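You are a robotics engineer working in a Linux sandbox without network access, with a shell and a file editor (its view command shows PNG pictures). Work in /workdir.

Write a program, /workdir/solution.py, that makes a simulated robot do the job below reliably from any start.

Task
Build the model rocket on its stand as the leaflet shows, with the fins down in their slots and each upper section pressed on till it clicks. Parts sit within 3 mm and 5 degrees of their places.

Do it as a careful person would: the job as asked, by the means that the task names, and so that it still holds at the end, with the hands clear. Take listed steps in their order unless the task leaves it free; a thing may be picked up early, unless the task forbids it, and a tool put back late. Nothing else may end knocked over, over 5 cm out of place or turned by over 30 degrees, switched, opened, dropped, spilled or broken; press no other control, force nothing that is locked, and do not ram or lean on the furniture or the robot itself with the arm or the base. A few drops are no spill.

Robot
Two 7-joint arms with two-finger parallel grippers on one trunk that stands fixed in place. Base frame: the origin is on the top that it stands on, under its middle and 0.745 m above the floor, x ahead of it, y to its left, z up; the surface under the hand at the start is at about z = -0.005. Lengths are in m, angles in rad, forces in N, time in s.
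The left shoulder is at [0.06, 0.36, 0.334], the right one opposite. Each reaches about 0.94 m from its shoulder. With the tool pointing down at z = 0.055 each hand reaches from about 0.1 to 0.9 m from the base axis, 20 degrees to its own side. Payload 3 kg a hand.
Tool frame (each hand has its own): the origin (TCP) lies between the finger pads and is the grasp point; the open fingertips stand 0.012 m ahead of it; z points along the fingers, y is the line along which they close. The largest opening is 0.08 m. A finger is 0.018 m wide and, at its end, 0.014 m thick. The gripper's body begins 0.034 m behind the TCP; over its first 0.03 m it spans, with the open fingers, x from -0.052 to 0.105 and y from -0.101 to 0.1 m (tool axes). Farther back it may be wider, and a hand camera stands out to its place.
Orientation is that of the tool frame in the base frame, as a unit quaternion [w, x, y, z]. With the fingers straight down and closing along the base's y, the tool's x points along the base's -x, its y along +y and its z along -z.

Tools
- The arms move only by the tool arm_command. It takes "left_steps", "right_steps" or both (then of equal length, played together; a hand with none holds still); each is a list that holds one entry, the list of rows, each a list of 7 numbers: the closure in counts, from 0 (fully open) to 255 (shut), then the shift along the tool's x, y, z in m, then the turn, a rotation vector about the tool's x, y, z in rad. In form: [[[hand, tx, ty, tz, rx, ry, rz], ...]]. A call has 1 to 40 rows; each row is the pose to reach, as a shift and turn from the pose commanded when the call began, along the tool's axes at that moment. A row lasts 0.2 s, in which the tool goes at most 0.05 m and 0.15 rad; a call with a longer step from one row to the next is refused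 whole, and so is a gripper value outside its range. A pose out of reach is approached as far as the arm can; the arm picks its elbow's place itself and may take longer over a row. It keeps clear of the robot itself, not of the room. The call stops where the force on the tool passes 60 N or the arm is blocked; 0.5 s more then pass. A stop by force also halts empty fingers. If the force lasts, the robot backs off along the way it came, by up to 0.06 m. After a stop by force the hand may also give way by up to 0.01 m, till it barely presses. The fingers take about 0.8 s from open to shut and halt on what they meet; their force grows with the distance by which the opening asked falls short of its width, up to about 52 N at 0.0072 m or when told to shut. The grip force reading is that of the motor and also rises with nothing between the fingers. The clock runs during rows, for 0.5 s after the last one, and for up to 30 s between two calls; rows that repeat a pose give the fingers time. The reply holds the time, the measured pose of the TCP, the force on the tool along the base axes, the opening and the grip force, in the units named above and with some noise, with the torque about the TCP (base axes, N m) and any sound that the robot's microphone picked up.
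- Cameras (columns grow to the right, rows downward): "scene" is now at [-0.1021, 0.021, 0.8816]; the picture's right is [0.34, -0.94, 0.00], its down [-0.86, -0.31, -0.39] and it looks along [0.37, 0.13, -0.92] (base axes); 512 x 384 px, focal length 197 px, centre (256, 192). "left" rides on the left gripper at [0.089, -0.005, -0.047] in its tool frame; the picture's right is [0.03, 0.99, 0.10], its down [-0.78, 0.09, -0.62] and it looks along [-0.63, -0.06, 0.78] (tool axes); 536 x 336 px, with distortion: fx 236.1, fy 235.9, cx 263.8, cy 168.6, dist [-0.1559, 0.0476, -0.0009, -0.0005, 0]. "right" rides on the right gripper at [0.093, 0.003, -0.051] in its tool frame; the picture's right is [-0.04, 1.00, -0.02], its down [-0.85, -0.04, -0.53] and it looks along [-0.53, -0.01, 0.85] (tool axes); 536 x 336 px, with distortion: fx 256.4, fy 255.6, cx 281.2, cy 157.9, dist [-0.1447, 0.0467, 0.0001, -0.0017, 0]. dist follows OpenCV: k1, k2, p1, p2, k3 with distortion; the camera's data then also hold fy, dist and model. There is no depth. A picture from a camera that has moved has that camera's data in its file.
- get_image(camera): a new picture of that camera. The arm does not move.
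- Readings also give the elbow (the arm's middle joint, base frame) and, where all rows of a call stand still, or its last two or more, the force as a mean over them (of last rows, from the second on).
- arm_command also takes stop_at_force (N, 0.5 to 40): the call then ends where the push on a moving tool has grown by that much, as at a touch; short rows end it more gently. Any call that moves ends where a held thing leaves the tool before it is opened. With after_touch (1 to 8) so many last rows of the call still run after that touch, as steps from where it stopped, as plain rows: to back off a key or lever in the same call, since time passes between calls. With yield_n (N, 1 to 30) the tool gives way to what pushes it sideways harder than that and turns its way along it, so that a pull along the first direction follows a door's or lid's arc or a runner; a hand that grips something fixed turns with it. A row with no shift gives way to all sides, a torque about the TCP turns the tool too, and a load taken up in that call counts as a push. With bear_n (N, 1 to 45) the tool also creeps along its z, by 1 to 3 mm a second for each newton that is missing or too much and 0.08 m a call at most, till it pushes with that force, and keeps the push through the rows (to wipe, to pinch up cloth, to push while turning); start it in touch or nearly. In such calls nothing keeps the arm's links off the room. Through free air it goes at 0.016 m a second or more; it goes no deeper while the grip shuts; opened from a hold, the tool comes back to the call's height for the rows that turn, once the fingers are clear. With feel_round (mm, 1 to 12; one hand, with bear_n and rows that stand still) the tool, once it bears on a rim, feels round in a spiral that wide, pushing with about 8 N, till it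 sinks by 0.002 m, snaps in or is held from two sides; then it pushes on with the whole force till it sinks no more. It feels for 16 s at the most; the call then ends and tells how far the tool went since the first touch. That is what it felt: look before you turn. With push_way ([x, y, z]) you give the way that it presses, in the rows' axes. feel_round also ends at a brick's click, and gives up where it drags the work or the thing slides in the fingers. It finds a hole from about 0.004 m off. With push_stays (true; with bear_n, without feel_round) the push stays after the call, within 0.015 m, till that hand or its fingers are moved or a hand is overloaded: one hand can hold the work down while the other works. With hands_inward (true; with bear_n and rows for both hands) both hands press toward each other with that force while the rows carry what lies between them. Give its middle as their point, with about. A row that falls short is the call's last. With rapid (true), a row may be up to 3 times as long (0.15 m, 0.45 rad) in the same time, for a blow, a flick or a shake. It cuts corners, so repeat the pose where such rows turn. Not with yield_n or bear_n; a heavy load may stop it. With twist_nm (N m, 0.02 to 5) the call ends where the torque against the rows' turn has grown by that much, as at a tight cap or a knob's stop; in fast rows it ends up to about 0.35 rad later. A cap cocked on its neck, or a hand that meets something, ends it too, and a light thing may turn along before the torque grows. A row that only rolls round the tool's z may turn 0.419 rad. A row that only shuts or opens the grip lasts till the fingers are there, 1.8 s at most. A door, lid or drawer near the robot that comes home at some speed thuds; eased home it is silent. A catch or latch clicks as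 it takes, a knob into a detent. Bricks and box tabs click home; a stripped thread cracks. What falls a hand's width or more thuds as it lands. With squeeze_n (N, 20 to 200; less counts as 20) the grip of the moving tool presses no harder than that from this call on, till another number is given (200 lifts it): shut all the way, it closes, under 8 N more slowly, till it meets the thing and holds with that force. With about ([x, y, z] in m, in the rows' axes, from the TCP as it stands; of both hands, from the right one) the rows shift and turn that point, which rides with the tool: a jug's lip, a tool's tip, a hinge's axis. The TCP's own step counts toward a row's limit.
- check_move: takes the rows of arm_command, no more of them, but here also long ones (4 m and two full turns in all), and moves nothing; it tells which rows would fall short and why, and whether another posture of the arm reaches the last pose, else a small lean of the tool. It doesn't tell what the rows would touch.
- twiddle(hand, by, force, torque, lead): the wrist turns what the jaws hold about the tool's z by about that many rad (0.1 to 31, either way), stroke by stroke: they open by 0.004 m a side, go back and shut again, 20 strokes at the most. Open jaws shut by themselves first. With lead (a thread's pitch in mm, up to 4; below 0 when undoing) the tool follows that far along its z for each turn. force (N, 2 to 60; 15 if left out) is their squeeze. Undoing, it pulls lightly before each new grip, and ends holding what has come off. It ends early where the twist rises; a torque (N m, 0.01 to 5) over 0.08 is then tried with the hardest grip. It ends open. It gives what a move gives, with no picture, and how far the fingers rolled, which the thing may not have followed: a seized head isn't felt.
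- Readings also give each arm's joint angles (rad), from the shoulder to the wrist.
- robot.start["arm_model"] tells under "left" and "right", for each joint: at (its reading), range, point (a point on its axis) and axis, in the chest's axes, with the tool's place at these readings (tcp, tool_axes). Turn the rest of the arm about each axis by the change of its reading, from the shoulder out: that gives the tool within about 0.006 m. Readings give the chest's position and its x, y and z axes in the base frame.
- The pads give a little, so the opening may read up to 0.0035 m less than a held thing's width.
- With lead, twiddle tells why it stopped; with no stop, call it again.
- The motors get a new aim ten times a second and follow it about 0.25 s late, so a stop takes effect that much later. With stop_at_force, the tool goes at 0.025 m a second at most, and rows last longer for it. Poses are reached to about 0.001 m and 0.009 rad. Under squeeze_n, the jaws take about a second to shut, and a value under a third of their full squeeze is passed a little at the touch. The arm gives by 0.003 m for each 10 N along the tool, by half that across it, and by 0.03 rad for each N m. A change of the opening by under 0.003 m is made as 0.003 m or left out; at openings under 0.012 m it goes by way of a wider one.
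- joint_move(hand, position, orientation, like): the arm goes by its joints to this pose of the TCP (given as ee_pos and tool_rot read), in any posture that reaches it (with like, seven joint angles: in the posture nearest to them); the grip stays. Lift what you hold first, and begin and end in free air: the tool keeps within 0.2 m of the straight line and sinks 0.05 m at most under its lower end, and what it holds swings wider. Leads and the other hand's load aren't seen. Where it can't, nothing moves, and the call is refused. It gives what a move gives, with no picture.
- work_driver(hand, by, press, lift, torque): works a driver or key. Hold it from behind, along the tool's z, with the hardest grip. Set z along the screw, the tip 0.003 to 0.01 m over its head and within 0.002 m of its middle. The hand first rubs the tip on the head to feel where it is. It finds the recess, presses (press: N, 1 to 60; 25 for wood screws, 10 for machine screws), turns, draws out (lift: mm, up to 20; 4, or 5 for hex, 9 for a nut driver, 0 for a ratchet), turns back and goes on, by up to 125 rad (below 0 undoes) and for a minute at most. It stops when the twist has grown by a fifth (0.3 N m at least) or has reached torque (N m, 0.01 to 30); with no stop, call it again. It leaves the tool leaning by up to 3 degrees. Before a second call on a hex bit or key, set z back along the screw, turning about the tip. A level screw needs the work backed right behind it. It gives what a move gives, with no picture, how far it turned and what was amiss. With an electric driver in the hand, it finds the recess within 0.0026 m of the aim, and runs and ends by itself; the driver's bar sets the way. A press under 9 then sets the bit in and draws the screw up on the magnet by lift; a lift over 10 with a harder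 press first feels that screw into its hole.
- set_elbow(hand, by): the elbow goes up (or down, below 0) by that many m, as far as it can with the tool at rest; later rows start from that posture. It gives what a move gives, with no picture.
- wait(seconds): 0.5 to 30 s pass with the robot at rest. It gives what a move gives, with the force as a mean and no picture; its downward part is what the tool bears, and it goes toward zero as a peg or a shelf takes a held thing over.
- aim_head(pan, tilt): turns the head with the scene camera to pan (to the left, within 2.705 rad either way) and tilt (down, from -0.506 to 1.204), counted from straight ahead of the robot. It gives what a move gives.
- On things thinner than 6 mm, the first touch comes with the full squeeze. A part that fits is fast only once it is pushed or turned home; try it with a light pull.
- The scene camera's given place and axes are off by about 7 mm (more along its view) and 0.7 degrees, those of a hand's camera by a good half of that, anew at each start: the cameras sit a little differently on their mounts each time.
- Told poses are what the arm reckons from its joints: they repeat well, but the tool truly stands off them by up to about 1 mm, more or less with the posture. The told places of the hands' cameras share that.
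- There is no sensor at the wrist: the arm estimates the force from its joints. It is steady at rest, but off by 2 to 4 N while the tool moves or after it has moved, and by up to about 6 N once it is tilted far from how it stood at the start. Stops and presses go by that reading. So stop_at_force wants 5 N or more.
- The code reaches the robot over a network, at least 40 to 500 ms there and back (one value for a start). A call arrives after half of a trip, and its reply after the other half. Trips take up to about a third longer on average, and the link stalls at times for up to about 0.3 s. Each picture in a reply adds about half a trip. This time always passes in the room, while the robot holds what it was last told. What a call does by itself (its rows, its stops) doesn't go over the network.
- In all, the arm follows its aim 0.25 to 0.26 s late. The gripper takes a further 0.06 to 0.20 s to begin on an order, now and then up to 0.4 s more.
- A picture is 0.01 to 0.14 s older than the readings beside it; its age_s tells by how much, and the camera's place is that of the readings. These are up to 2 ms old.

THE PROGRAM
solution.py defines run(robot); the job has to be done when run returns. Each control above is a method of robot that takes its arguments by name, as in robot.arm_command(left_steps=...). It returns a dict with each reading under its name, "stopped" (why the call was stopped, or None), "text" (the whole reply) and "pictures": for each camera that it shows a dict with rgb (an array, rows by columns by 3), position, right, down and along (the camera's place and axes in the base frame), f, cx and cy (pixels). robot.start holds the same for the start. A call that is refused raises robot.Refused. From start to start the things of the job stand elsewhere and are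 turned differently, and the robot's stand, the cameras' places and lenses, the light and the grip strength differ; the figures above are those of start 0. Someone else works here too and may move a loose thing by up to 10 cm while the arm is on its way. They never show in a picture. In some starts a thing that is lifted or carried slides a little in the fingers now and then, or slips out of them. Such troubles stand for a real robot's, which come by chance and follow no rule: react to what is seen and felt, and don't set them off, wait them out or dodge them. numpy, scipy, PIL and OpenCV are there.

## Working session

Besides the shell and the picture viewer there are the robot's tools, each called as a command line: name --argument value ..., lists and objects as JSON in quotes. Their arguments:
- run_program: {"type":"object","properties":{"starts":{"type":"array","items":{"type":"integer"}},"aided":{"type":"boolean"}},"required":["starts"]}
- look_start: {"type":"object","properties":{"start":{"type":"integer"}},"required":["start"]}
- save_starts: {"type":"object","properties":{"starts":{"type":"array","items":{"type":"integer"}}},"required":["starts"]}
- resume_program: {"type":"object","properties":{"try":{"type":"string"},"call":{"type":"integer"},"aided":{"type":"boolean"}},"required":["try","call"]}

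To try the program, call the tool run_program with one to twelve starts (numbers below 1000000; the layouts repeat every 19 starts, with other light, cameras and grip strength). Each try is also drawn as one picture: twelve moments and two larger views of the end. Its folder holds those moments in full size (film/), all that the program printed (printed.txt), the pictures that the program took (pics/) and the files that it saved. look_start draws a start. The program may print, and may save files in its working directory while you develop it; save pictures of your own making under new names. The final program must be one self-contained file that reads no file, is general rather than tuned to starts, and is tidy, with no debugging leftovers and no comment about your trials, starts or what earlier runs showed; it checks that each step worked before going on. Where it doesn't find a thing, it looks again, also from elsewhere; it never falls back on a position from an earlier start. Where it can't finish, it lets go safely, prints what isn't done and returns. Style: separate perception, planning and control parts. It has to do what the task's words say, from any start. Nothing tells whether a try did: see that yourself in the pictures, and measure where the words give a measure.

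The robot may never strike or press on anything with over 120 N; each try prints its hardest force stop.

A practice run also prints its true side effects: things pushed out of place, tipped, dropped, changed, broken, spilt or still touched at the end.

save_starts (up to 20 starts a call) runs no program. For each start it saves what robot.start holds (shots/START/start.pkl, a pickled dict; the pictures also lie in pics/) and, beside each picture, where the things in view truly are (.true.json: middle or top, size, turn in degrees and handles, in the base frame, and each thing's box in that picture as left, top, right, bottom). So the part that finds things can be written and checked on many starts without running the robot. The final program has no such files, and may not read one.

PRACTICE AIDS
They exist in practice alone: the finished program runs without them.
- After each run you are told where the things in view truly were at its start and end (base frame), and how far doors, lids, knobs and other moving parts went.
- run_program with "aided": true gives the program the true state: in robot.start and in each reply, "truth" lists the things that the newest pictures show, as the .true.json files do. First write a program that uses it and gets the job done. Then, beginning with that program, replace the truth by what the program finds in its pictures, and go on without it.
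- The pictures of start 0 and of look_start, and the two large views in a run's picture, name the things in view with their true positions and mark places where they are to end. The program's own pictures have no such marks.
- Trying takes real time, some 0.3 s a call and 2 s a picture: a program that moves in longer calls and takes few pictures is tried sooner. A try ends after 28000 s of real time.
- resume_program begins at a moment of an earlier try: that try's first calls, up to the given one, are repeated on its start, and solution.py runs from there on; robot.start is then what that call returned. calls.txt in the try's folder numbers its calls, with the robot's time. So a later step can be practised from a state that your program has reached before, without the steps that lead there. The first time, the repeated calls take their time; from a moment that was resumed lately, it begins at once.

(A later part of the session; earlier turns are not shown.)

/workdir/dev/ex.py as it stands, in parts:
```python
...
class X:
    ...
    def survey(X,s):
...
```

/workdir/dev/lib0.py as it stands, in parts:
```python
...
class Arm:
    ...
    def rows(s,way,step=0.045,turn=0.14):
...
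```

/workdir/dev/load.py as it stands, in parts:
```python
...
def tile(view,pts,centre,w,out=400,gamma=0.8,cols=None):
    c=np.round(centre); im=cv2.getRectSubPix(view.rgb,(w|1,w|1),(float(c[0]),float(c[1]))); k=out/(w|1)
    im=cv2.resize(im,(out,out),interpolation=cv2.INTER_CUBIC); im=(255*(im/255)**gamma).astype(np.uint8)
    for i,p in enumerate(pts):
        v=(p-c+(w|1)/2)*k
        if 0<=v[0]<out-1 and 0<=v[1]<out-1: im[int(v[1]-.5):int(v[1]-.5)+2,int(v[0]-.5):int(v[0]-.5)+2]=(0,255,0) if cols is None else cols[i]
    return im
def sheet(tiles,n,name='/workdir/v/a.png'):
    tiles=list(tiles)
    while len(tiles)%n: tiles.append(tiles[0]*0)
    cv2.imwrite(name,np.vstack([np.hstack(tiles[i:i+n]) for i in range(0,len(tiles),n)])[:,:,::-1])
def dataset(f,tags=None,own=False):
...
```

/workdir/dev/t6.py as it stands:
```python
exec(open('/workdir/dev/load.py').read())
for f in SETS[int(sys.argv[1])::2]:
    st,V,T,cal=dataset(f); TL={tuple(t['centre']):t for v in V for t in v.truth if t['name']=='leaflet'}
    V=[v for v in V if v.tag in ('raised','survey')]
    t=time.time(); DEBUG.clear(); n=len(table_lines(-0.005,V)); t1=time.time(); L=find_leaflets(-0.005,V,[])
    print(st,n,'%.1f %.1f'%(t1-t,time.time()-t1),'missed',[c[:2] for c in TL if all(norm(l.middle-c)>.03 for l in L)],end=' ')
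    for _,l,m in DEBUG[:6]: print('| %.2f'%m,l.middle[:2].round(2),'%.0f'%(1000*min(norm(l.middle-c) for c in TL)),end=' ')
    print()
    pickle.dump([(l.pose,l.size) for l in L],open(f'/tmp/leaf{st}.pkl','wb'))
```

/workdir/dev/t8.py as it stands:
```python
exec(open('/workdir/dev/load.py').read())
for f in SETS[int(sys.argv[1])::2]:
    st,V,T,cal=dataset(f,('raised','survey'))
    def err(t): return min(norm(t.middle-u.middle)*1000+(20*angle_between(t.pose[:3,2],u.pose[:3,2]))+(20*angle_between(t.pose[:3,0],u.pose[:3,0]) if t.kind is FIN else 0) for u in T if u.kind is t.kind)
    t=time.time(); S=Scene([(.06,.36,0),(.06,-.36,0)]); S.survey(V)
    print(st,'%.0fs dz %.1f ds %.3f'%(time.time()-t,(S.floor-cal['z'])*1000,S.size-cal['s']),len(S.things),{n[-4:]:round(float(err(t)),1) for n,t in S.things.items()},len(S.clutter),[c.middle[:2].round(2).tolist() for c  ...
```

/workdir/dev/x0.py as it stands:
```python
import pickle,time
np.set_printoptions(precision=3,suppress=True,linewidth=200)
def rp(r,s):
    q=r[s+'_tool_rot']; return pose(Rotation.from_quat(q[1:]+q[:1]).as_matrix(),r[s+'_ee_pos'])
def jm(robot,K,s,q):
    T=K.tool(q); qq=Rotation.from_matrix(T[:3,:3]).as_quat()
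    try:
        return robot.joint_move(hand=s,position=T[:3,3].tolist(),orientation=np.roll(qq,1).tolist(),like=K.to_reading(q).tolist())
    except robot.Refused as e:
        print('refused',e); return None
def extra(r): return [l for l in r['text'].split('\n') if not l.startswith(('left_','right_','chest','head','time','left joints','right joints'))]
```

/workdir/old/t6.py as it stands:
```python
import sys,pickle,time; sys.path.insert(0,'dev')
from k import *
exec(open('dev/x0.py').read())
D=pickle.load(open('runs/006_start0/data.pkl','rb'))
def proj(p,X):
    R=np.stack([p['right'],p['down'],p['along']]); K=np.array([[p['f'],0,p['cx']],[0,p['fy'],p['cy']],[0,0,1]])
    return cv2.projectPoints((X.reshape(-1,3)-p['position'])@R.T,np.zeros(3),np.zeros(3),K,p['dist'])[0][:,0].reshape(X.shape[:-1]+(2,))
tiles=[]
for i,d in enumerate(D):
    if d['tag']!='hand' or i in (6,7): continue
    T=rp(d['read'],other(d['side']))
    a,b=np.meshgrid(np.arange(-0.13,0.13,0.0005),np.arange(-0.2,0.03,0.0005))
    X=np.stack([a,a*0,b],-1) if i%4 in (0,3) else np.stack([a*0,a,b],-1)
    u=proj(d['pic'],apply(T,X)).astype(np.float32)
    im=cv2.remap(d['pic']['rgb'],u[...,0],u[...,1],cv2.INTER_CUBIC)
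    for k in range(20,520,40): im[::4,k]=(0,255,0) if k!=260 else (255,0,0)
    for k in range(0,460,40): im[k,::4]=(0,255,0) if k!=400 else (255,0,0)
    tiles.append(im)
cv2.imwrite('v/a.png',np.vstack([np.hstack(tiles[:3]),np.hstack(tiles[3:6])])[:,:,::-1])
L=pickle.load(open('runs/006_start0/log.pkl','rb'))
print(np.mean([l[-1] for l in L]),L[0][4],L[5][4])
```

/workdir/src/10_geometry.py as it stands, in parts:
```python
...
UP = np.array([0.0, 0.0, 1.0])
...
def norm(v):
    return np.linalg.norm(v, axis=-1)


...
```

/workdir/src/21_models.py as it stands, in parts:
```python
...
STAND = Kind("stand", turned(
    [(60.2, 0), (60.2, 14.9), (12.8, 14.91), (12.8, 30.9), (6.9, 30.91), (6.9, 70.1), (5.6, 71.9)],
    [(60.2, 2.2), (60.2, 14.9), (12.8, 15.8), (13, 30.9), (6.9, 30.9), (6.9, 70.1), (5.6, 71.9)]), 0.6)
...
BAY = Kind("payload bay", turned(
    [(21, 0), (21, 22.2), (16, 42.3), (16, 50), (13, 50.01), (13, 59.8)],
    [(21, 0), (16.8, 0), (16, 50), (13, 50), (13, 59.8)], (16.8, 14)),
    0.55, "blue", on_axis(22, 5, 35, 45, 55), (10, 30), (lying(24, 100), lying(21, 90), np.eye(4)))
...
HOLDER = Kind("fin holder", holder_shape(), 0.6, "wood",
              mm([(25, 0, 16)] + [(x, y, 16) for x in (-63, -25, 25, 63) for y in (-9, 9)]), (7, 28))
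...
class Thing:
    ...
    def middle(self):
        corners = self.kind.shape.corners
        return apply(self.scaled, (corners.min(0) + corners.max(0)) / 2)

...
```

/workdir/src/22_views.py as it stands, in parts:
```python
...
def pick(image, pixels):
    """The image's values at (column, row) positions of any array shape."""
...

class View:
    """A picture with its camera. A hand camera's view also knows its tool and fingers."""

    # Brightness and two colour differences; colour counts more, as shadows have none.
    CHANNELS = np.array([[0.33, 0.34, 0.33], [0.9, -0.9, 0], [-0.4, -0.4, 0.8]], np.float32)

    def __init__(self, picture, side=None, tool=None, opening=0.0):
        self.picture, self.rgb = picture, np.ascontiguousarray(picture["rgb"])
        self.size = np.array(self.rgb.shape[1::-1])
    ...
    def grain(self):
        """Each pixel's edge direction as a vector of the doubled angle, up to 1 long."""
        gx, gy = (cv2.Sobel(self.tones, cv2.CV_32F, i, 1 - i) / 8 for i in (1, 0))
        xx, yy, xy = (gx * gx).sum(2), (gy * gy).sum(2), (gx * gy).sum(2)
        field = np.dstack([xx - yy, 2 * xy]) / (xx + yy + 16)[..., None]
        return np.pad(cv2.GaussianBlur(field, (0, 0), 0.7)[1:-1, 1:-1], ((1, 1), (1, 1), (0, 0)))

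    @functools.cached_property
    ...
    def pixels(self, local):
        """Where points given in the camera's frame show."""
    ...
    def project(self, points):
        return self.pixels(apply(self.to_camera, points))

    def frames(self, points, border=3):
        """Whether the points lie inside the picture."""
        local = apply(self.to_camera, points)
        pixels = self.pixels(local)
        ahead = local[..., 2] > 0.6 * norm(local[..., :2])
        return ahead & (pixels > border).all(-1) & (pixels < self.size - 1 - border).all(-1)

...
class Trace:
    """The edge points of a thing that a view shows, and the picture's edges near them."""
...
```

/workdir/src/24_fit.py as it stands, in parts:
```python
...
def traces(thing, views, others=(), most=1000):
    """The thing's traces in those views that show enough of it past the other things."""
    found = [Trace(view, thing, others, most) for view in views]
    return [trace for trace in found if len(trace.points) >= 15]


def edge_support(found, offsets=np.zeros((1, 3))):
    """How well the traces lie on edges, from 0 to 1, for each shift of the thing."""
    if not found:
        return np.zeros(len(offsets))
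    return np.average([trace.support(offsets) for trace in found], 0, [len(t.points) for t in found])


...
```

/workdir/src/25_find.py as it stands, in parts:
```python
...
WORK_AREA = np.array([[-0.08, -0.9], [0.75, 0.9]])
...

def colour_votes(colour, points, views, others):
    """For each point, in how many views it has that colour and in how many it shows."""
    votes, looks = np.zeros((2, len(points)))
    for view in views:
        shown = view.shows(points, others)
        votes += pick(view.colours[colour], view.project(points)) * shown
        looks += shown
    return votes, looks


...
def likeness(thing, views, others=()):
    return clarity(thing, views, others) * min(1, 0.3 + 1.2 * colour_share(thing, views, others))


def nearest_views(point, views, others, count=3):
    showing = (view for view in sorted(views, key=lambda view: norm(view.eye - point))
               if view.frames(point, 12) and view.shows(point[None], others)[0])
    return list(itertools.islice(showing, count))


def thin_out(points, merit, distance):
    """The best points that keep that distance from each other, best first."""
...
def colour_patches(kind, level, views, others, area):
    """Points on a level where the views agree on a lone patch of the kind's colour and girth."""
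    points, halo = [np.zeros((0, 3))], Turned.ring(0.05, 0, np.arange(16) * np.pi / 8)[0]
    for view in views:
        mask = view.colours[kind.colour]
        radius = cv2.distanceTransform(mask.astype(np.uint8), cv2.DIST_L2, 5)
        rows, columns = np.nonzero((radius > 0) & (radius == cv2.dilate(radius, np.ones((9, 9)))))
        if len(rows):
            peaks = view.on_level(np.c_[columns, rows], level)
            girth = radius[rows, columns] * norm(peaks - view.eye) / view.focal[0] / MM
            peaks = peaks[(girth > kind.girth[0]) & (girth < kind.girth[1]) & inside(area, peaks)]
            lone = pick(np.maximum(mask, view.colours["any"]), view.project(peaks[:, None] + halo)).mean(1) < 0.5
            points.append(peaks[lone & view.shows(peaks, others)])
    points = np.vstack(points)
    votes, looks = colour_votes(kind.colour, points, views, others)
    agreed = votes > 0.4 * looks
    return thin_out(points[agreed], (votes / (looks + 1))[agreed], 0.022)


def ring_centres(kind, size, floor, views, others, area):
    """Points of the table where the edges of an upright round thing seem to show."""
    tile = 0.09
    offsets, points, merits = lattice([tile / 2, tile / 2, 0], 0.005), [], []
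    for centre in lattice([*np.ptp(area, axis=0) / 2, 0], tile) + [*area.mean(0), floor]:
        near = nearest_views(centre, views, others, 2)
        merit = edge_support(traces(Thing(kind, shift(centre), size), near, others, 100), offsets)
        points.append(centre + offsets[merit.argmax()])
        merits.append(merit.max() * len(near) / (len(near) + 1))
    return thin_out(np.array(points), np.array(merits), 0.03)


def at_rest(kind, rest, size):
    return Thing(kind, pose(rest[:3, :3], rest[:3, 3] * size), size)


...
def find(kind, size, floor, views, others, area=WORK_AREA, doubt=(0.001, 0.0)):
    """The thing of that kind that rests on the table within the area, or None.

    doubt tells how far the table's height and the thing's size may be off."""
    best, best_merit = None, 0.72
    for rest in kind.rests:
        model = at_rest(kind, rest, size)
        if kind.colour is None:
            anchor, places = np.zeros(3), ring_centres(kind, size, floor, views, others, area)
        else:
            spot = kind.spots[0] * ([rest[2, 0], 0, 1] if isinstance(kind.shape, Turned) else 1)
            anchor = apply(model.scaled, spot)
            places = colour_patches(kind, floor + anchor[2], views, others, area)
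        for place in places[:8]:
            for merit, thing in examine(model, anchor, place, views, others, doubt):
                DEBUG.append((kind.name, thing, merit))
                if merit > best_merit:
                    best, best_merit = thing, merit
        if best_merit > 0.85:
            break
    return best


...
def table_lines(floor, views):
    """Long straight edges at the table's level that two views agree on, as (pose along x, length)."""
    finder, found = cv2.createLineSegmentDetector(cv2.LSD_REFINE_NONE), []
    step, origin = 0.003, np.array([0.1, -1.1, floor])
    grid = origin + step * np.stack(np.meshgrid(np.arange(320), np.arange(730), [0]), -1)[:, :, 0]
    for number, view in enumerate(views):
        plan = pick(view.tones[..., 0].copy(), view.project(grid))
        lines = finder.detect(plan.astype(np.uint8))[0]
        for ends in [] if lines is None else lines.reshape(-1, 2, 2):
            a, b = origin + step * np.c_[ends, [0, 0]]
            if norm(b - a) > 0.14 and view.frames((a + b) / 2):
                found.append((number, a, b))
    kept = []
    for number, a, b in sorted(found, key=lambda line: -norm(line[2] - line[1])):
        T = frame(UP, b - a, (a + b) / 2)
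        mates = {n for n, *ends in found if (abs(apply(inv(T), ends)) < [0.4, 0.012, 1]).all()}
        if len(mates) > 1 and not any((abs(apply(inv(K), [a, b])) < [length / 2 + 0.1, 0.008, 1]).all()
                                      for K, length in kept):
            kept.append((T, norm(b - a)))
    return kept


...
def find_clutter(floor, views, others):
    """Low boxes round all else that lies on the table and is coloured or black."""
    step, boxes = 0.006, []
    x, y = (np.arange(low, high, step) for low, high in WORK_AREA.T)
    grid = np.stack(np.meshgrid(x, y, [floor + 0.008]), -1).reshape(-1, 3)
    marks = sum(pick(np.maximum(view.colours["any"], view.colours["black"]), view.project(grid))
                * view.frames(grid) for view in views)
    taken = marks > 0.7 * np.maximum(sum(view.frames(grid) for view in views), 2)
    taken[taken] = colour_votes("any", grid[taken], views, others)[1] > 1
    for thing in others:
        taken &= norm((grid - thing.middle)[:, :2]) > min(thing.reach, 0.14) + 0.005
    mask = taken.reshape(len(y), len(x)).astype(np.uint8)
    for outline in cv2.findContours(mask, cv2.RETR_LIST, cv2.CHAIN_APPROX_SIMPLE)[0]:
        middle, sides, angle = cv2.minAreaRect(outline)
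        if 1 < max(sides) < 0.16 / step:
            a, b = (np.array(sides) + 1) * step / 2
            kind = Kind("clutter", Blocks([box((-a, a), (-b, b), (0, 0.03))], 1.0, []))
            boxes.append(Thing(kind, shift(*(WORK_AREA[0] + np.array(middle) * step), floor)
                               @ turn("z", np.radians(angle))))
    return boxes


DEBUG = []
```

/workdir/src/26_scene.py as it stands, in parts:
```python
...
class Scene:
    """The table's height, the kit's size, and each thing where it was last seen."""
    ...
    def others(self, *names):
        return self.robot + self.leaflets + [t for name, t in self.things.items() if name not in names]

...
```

View /workdir/runs/011_start0/fit1.png

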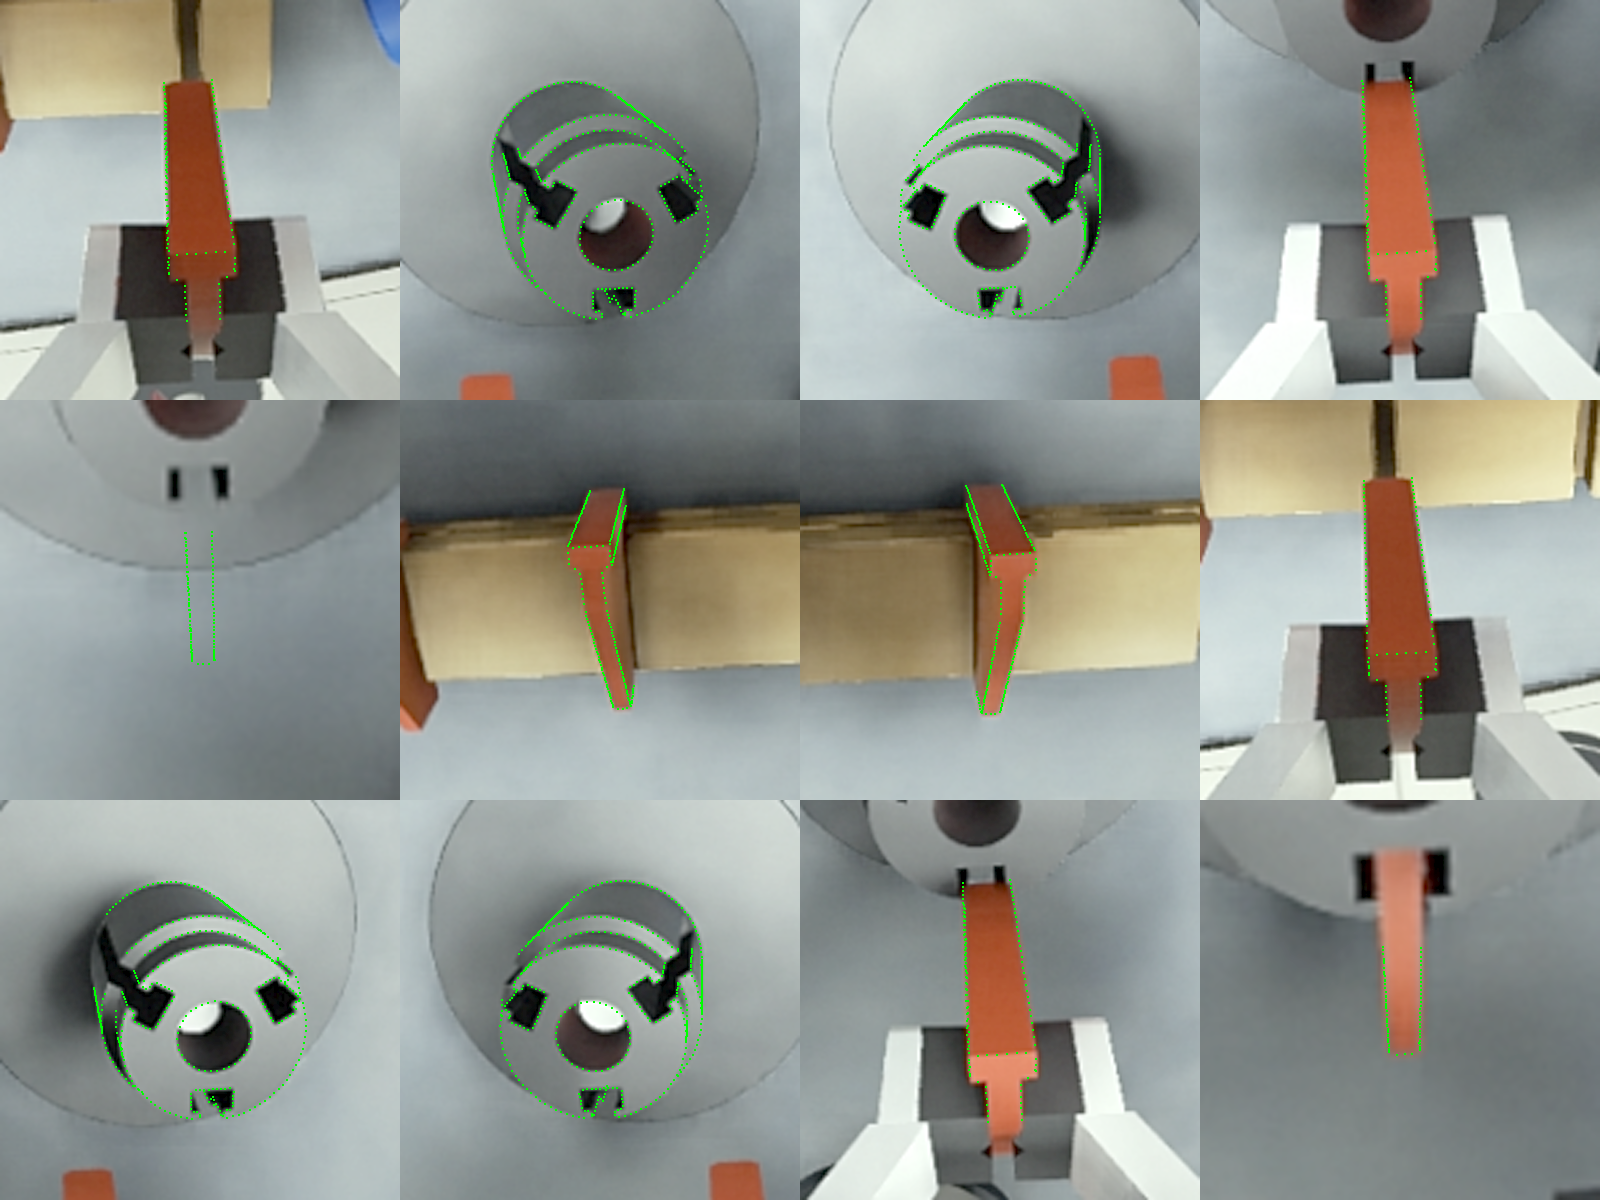

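View /workdir/runs/011_start0/fit3.png

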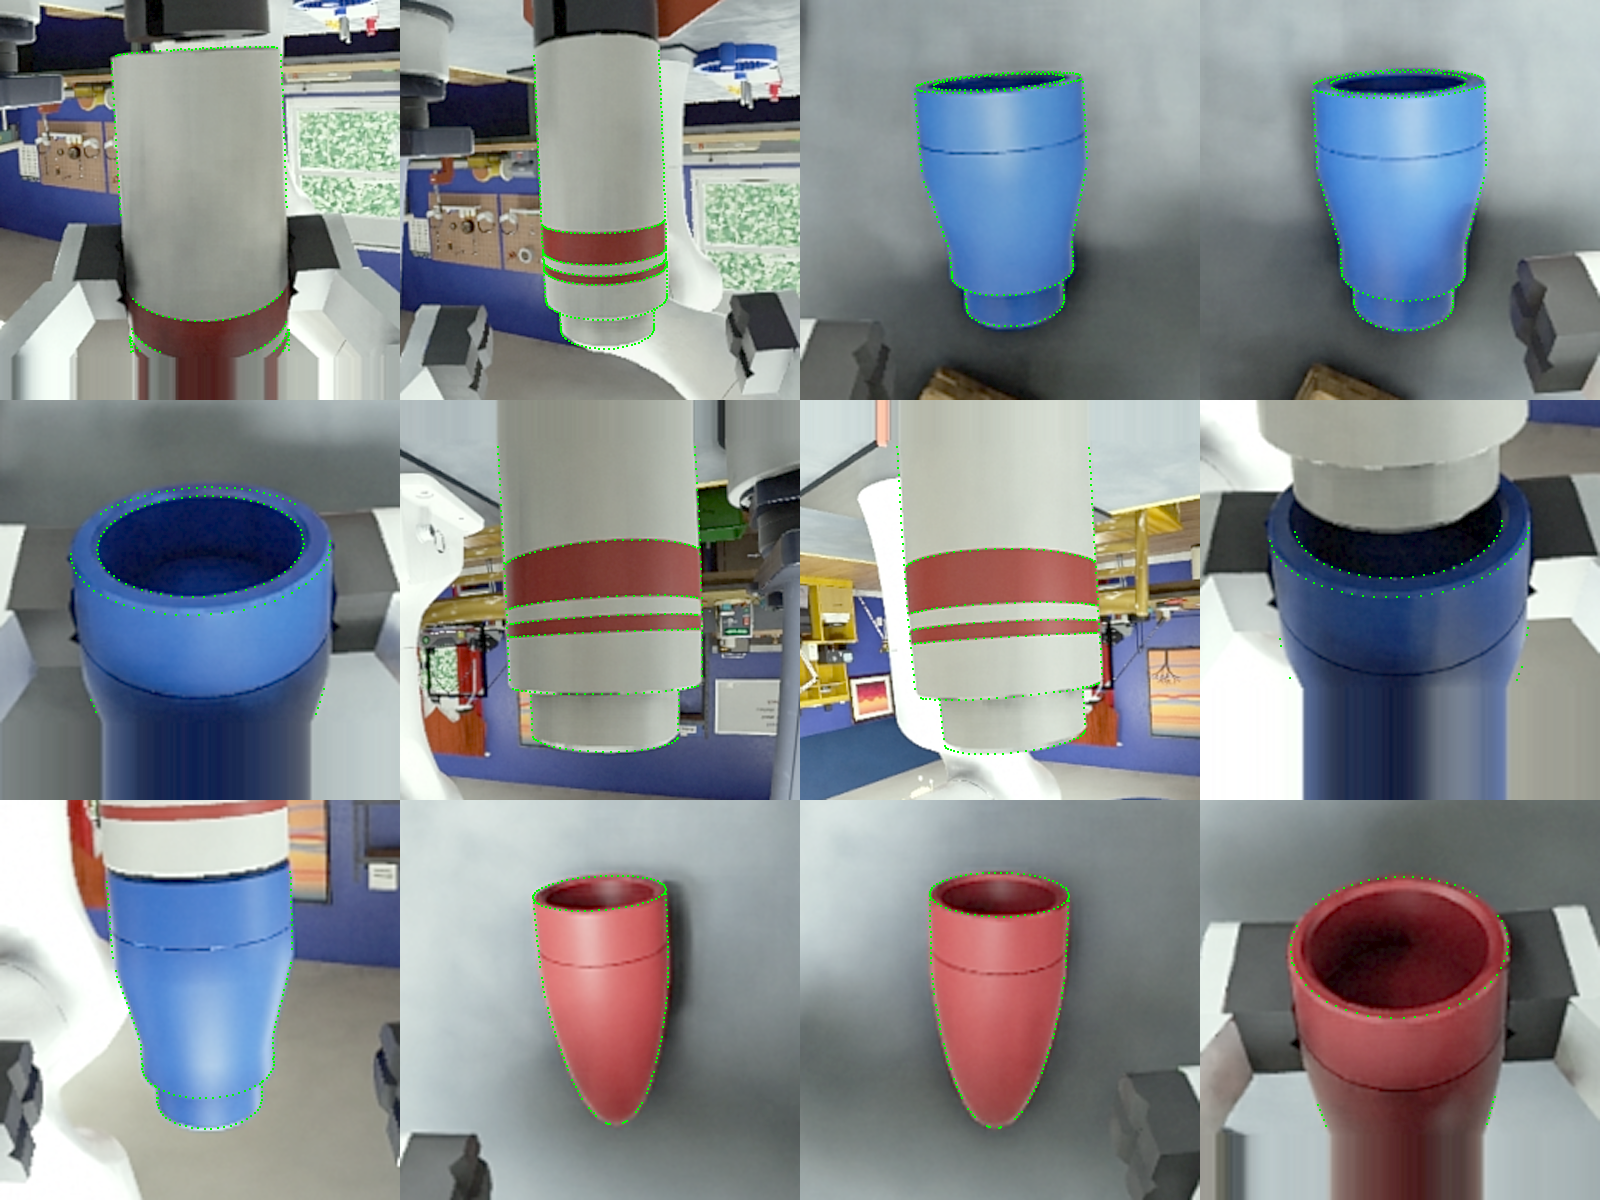

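```bash
cd /workdir && export OMP_NUM_THREADS=1 OPENBLAS_NUM_THREADS=1 && cat > dev/t9.py <<'E'
exec(open('/workdir/dev/load.py').read())
tiles=[]
for f,kind in (('runs/007_start1/data.pkl',BAY),('runs/009_start13/data.pkl',STAND)):
    st,V,T,cal=dataset(f,('raised','survey')); DEBUG.clear()
    S=Scene([(.06,.36,0),(.06,-.36,0)]); S.survey(V); t=[t for t in T if t.kind is kind][0]; O=S.others(kind.name)
    print(list(S.things),t.middle,[(d[1].middle.round(3).tolist(),round(d[2],2)) for d in DEBUG if d[0]==kind.name])
    near=nearest_views(t.middle,V,O,5); print(len(near),likeness(t,near,O),[edge_support([tr]) for tr in traces(t,near,O)],[len(tr.points) for tr in traces(t,near,O)])
    if kind is STAND: print(ring_centres(kind,1,-.005,V,O,WORK_AREA)[:12],cal['z'],cal['s'])
    else: print(colour_patches(kind,0.015,V,O,WORK_AREA))
    for v in nearest_views(t.middle,V,[],4): tiles.append(tile(v,Trace(v,t,O).pixels[::3],v.project(t.middle),150))
sheet(tiles,4)
E
python3 dev/t9.py
```

```text
['fin holder', 'stand', 'first fin', 'second fin', 'third fin', 'body tube', 'nose cone', 'fin can'] [0.422 0.54  0.011] [([0.231, 0.08, 0.011], np.float64(0.15)), ([0.229, 0.079, 0.011], np.float64(0.1)), ([0.28, 0.037, 0.011], np.float64(0.13)), ([0.295, 0.097, 0.011], np.float64(0.15)), ([0.296, 0.071, 0.011], np.float64(0.19)), ([0.216, 0.069, 0.011], np.float64(0.2)), ([0.213, 0.108, 0.011], np.float64(0.2)), ([0.202, 0.085, 0.011], np.float64(0.12)), ([0.211, 0.105, 0.011], np.float64(0.19)), ([0.207, 0.106, 0.011], np.float64(0.19)), ([0.282, 0.114, 0.011], np.float64(0.18)), ([0.196, 0.083, 0.011], np.float64(0.13)), ([0.16, 0.037, 0.011], np.float64(0.12)), ([0.23, 0.079, 0.013], np.float64(0.21)), ([0.233, 0.081, 0.013], np.float64(0.28)), ([0.285, 0.116, 0.013], np.float64(0.11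)), ([0.218, 0.069, 0.014], np.float64(0.22)), ([0.212, 0.071, 0.013], np.float64(0.21)), ([0.226, 0.064, 0.013], np.float64(0.24)), ([0.244, 0.161, 0.013], np.float64(0.14)), ([0.265, 0.143, 0.013], np.float64(0.15)), ([0.263, 0.13, 0.013], np.float64(0.1)), ([0.189, 0.078, 0.013], np.float64(0.15)), ([0.145, 0.064, 0.013], np.float64(0.18)), ([0.241, 0.069, 0.022], np.float64(0.13))]
5 0.9421725534556576 [array([0.653]), array([0.611]), array([0.628]), array([0.307]), array([0.282])] [298, 298, 266, 222, 211]
[[0.247 0.051 0.015]
 [0.268 0.096 0.015]
 [0.267 0.073 0.015]
 [0.175 0.102 0.015]
 [0.26  0.117 0.015]
 [0.183 0.123 0.015]
 [0.202 0.134 0.015]
 [0.225 0.042 0.015]
 [0.242 0.131 0.015]
 [0.171 0.055 0.015]
 [0.17  0.08  0.015]
 [0.202 0.041 0.015]
 [0.409 0.542 0.015]
 [0.193 0.063 0.015]]
['fin holder', 'first fin', 'second fin', 'third fin', 'body tube', 'nose cone', 'payload bay', 'fin can'] [ 0.17  -0.243  0.034] [([0.288, -0.482, 0.03], np.float64(0.42)), ([0.444, -0.801, 0.032], np.float64(0.4)), ([0.368, -0.777, 0.03], np.float64(0.4)), ([0.356, -0.015, 0.032], np.float64(0.27)), ([-0.145, 0.085, 0.031], np.float64(0.37))]
5 1.010850463471694 [array([0.643]), array([0.667]), array([0.563]), array([0.624]), array([0.538])] [405, 402, 410, 395, 411]
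[[ 0.29  -0.48  -0.005]
 [ 0.445 -0.8   -0.005]
 [ 0.47  -0.05  -0.005]
 [ 0.385 -0.035 -0.005]
 [ 0.37  -0.775 -0.005]
 [ 0.275 -0.13  -0.005]
 [ 0.29  -0.785 -0.005]
 [-0.145  0.085 -0.005]
 [ 0.355 -0.01  -0.005]
 [-0.155  0.27  -0.005]
 [ 0.83   0.19  -0.005]
 [ 0.38  -0.905 -0.005]] -0.0027100712922073695 1.0201108943747097
```

View /workdir/v/a.png

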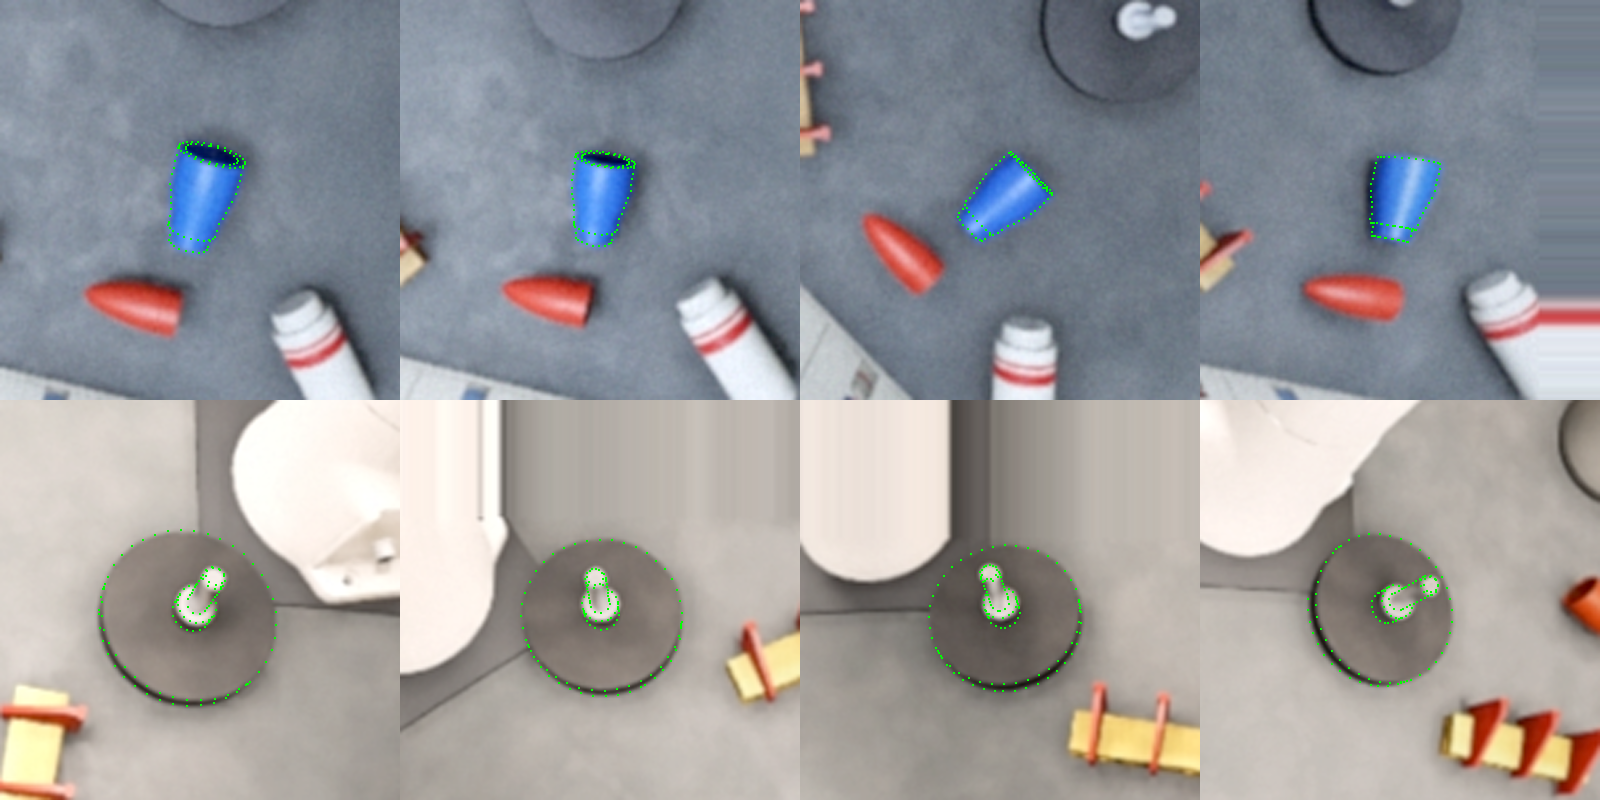

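```bash
cd /workdir && export OMP_NUM_THREADS=1 OPENBLAS_NUM_THREADS=1 && python3 - <<'E'
import re
def sub(f,a,b):
    s=open(f).read(); assert a in s,(f,a); open(f,'w').write(s.replace(a,b))
f='src/22_views.py'
sub(f,'''        """Each pixel's edge direction as a vector of the doubled angle, up to 1 long."""
        gx, gy = (cv2.Sobel(self.tones, cv2.CV_32F, i, 1 - i) / 8 for i in (1, 0))
        xx, yy, xy = (gx * gx).sum(2), (gy * gy).sum(2), (gx * gy).sum(2)
        field = np.dstack([xx - yy, 2 * xy]) / (xx + yy + 16)[..., None]
        return np.pad(cv2.GaussianBlur(field, (0, 0), 0.7)[1:-1, 1:-1], ((1, 1), (1, 1), (0, 0)))
''','''        return grain_of(self.tones)
''')
sub(f,'''class View:''','''def grain_of(tones):
    """Each pixel's edge direction as a vector of the doubled angle, up to 1 long."""
    gx, gy = (cv2.Sobel(tones, cv2.CV_32F, i, 1 - i) / 8 for i in (1, 0))
    xx, yy, xy = (gx * gx).sum(2), (gy * gy).sum(2), (gx * gy).sum(2)
    field = np.dstack([xx - yy, 2 * xy]) / (xx + yy + 16)[..., None]
    return np.pad(cv2.GaussianBlur(field, (0, 0), 0.7)[1:-1, 1:-1], ((1, 1), (1, 1), (0, 0)))


class View:''')
f='src/25_find.py'
s=open(f).read()
i=s.index('def ring_centres'); j=s.index('def at_rest')
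s=s[:i]+'''def ring_centres(radius, level, views, area):
    """Points on a level round which the views show a ring of about that radius, the clearest first."""
    step = 0.002
    grid = level_grid(area, level, step)
    framed = [view.frames(grid)[..., None] for view in views]
    grain = sum(grain_of(pick(view.tones, view.project(grid))) * seen for view, seen in zip(views, framed))
    grain = grain / (sum(framed) + 1)
    y, x = np.mgrid[-36:37, -36:37] * step
    doubled, merit = 2 * np.arctan2(y, x), 0
    for scale in (0.95, 1.0, 1.05):
        ring = np.exp(-((np.hypot(x, y) - radius * scale) / step) ** 2)
        merit = np.maximum(merit, cv2.filter2D(grain[..., 0], -1, ring * np.cos(doubled) / ring.sum())
                           + cv2.filter2D(grain[..., 1], -1, ring * np.sin(doubled) / ring.sum()))
    peaks = (merit > 0.04) & (merit == cv2.dilate(merit, np.ones((15, 15))))
    return thin_out(grid[peaks], merit[peaks], 0.03)


'''+s[j:]
s=s.replace('''def colour_votes(''','''def level_grid(area, level, step):
    """Points that cover the area on a level; x grows along the rows."""
    x, y = (np.arange(low, high, step) for low, high in np.transpose(area))
    return np.stack(np.meshgrid(x, y, [level]), -1)[:, :, 0]


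def colour_votes(''',1)
s=s.replace('''    return thin_out(points[agreed], (votes / (looks + 1))[agreed], 0.022)''','''    merit = (votes + colour_votes("any", points, views, others)[0]) / (looks + 1)
    return thin_out(points[agreed], merit[agreed], 0.022)''')
s=s.replace('''            anchor, places = np.zeros(3), ring_centres(kind, size, floor, views, others, area)''','''            radius, height = kind.shape.side[1] * size
            anchor, places = UP * height, ring_centres(radius, floor + height, views, area)''')
s=s.replace('''        for place in places[:8]:
''','''        for rank, place in enumerate(places[:20]):
            if rank >= 5 and best_merit > 0.85:
                break
''')
s=s.replace('''    grid = origin + step * np.stack(np.meshgrid(np.arange(320), np.arange(730), [0]), -1)[:, :, 0]''','''    grid = level_grid([origin[:2], (1.06, 1.09)], floor, step)''')
s=s.replace('''    x, y = (np.arange(low, high, step) for low, high in WORK_AREA.T)
    grid = np.stack(np.meshgrid(x, y, [floor + 0.008]), -1).reshape(-1, 3)''','''    rows = level_grid(WORK_AREA, floor + 0.008, step)
    grid = rows.reshape(-1, 3)''').replace("taken.reshape(len(y), len(x))","taken.reshape(rows.shape[:2])")
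open(f,'w').write(s)
E
cat > dev/sub.py <<'E'
def sub(f,a,b):
    s=open(f).read(); assert s.count(a)==1,(f,s.count(a),a); open(f,'w').write(s.replace(a,b))
def cut(f,a,b,new):
    s=open(f).read(); i=s.index(a); j=s.index(b,i+1) if b else len(s); open(f,'w').write(s[:i]+new+s[j:])
E
(python3 dev/t8.py 0 & python3 dev/t8.py 1; wait)
```

```text
1 12s dz -0.2 ds -0.003 9 {'lder': 1.7, 'tand': 0.5, ' fin': 1.8, 'tube': 0.6, 'cone': 1.0, ' bay': 0.8, ' can': 1.0} 10 []
10 11s dz -0.2 ds 0.002 9 {'lder': 1.6, 'tand': 0.4, ' fin': 1.2, 'tube': 0.8, 'cone': 1.1, ' bay': 1.3, ' can': 0.7} 16 []
13 11s dz 0.1 ds 0.000 9 {'lder': 1.3, 'tand': 0.8, ' fin': 1.1, 'tube': 1.2, 'cone': 0.9, ' bay': 0.5, ' can': 0.7} 10 []
16 11s dz 0.7 ds 0.010 9 {'lder': 0.3, 'tand': 1.2, ' fin': 1.2, 'tube': 1.1, 'cone': 2.0, ' bay': 0.4, ' can': 0.6} 7 []
2 11s dz -0.8 ds 0.002 9 {'lder': 1.9, 'tand': 0.9, ' fin': 1.8, 'tube': 1.2, 'cone': 2.1, ' bay': 1.4, ' can': 1.4} 6 []
5 12s dz 0.8 ds -0.005 5 {'tand': 0.9, 'tube': 0.8, 'cone': 0.5, ' bay': 1.0, ' can': 0.3} 9 []
0 13s dz 0.1 ds 0.013 9 {'lder': 0.8, 'tand': 0.6, ' fin': 0.5, 'tube': 0.2, 'cone': 0.8, ' bay': 0.5, ' can': 0.4} 11 []
6 10s dz 2.0 ds -0.029 9 {'lder': 0.7, 'tand': 1.0, ' fin': 0.6, 'tube': 1.3, 'cone': 1.8, ' bay': 1.9, ' can': 0.7} 18 []
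11 17s dz 0.5 ds -0.004 9 {'lder': 0.6, 'tand': 0.3, ' fin': 0.4, 'tube': 0.3, 'cone': 0.5, ' bay': 0.6, ' can': 0.2} 5 []
14 12s dz -0.5 ds 0.012 9 {'lder': 0.9, 'tand': 0.3, ' fin': 1.3, 'tube': 0.5, 'cone': 0.8, ' bay': 0.9, ' can': 0.3} 7 []
17 10s dz -0.0 ds -0.007 9 {'lder': 0.6, 'tand': 0.3, ' fin': 0.9, 'tube': 0.5, 'cone': 1.1, ' bay': 0.8, ' can': 0.3} 10 []
3 11s dz 1.2 ds 0.006 9 {'lder': 1.1, 'tand': 1.5, ' fin': 1.0, 'tube': 0.7, 'cone': 0.9, ' bay': 1.3, ' can': 0.4} 8 []
8 10s dz 1.4 ds 0.001 9 {'lder': 1.7, 'tand': 1.5, ' fin': 1.2, 'tube': 1.1, 'cone': 1.4, ' bay': 1.7, ' can': 0.6} 14 []
```

```bash
cd /workdir && export OMP_NUM_THREADS=1 OPENBLAS_NUM_THREADS=1 && cat > dev/t9.py <<'E'
exec(open('/workdir/dev/load.py').read())
tiles=[]
for f,kind in (('runs/009_start5/data.pkl',HOLDER),):
    st,V,T,cal=dataset(f,('raised','survey')); DEBUG.clear()
    S=Scene([(.06,.36,0),(.06,-.36,0)]); S.survey(V); t=[t for t in T if t.kind is kind][0]; O=S.others(kind.name)
    print(list(S.things),t.middle,t.size,cal['z'],[(d[1].middle.round(3).tolist(),round(d[2],2)) for d in DEBUG if d[0]==kind.name])
    near=nearest_views(t.middle,V,O,5); print(len(near),likeness(t,near,O),[edge_support([tr]) for tr in traces(t,near,O)],[len(tr.points) for tr in traces(t,near,O)])
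    print(colour_patches(kind,0.011,V,O,WORK_AREA))
    for v in nearest_views(t.middle,V,[],4): tiles.append(tile(v,Trace(v,t,O).pixels[::3],v.project(t.middle),150))
sheet(tiles,4)
E
python3 dev/t9.py
```

```text
['stand', 'body tube', 'nose cone', 'payload bay', 'fin can'] [ 0.362 -0.15  -0.001] 0.9840464595599555 -0.009855996956951838 [([0.477, -0.913, 0.002], np.float64(0.19)), ([0.466, -0.851, -0.0], np.float64(0.17)), ([0.405, -0.917, 0.002], np.float64(0.47)), ([0.421, -0.871, 0.002], np.float64(0.23)), ([0.391, -0.867, 0.002], np.float64(0.4)), ([0.391, -0.867, 0.002], np.float64(0.4)), ([0.393, -0.83, -0.0], np.float64(0.19)), ([0.525, -0.821, 0.004], np.float64(0.17))]
5 1.1559657009464592 [array([0.722]), array([0.648]), array([0.76]), array([0.708]), array([0.629])] [172, 159, 172, 146, 172]
[[ 0.696  0.367  0.011]
 [ 0.472 -0.887  0.011]
 [ 0.396 -0.893  0.011]
 [ 0.379 -0.832  0.011]
 [ 0.696  0.596  0.011]
 [ 0.004 -0.486  0.011]
 [ 0.55  -0.867  0.011]
 [ 0.145  0.477  0.011]
 [ 0.583  0.571  0.011]
 [ 0.119  0.47   0.011]
 [ 0.608  0.575  0.011]
 [ 0.642  0.584  0.011]
 [ 0.187  0.487  0.011]
 [ 0.672  0.591  0.011]
 [ 0.507  0.556  0.011]
 [ 0.248  0.501  0.011]
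 [ 0.547  0.564  0.011]
 [ 0.271  0.505  0.011]
 [ 0.353  0.512  0.011]
 [-0.001 -0.464  0.011]
 [ 0.54  -0.825  0.011]
 [ 0.341 -0.087  0.011]
 [ 0.116  0.447  0.011]
 [ 0.356 -0.118  0.011]
 [ 0.369 -0.168  0.011]
 [ 0.333  0.499  0.011]
 [ 0.63  -0.371  0.011]
 [ 0.652 -0.389  0.011]
 [ 0.214  0.072  0.011]
 [ 0.559  0.189  0.011]
 [ 0.369 -0.213  0.011]
 [ 0.587  0.169  0.011]
 [ 0.584 -0.359  0.011]
 [ 0.513  0.532  0.011]
 [ 0.714  0.576  0.011]
 [ 0.608  0.161  0.011]
 [ 0.615  0.065  0.011]
 [ 0.049  0.431  0.011]
 [ 0.422  0.494  0.011]
 [-0.08  -0.022  0.011]]
```

```bash
cd /workdir && export OMP_NUM_THREADS=1 OPENBLAS_NUM_THREADS=1 && python3 - <<'E'
exec(open('dev/sub.py').read())
f='src/25_find.py'
sub(f,'''    merit = (votes + colour_votes("any", points, views, others)[0]) / (looks + 1)
''','''    merit = votes / (looks + 1) - 0.3 * norm(points[:, :2] - np.mean(area, 0))
''')
sub(f,'places[:20]','places[:50]')
E
(python3 dev/t8.py 0 & python3 dev/t8.py 1; wait) | cut -c1-30
```

```text
1 11s dz -0.2 ds -0.003 9 {'ld
10 10s dz -0.2 ds 0.002 9 {'ld
13 11s dz 0.1 ds 0.000 9 {'lde
16 11s dz 0.7 ds 0.010 9 {'lde
2 11s dz -0.8 ds 0.002 9 {'lde
5 12s dz 0.8 ds -0.005 9 {'lde
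0 11s dz 0.1 ds 0.013 9 {'lder
6 11s dz 2.0 ds -0.029 9 {'lde
11 16s dz 0.5 ds -0.004 9 {'ld
14 12s dz -0.5 ds 0.012 9 {'ld
17 10s dz -0.0 ds -0.007 9 {'l
3 10s dz 1.2 ds 0.006 9 {'lder
8 10s dz 1.4 ds 0.001 9 {'lder
```

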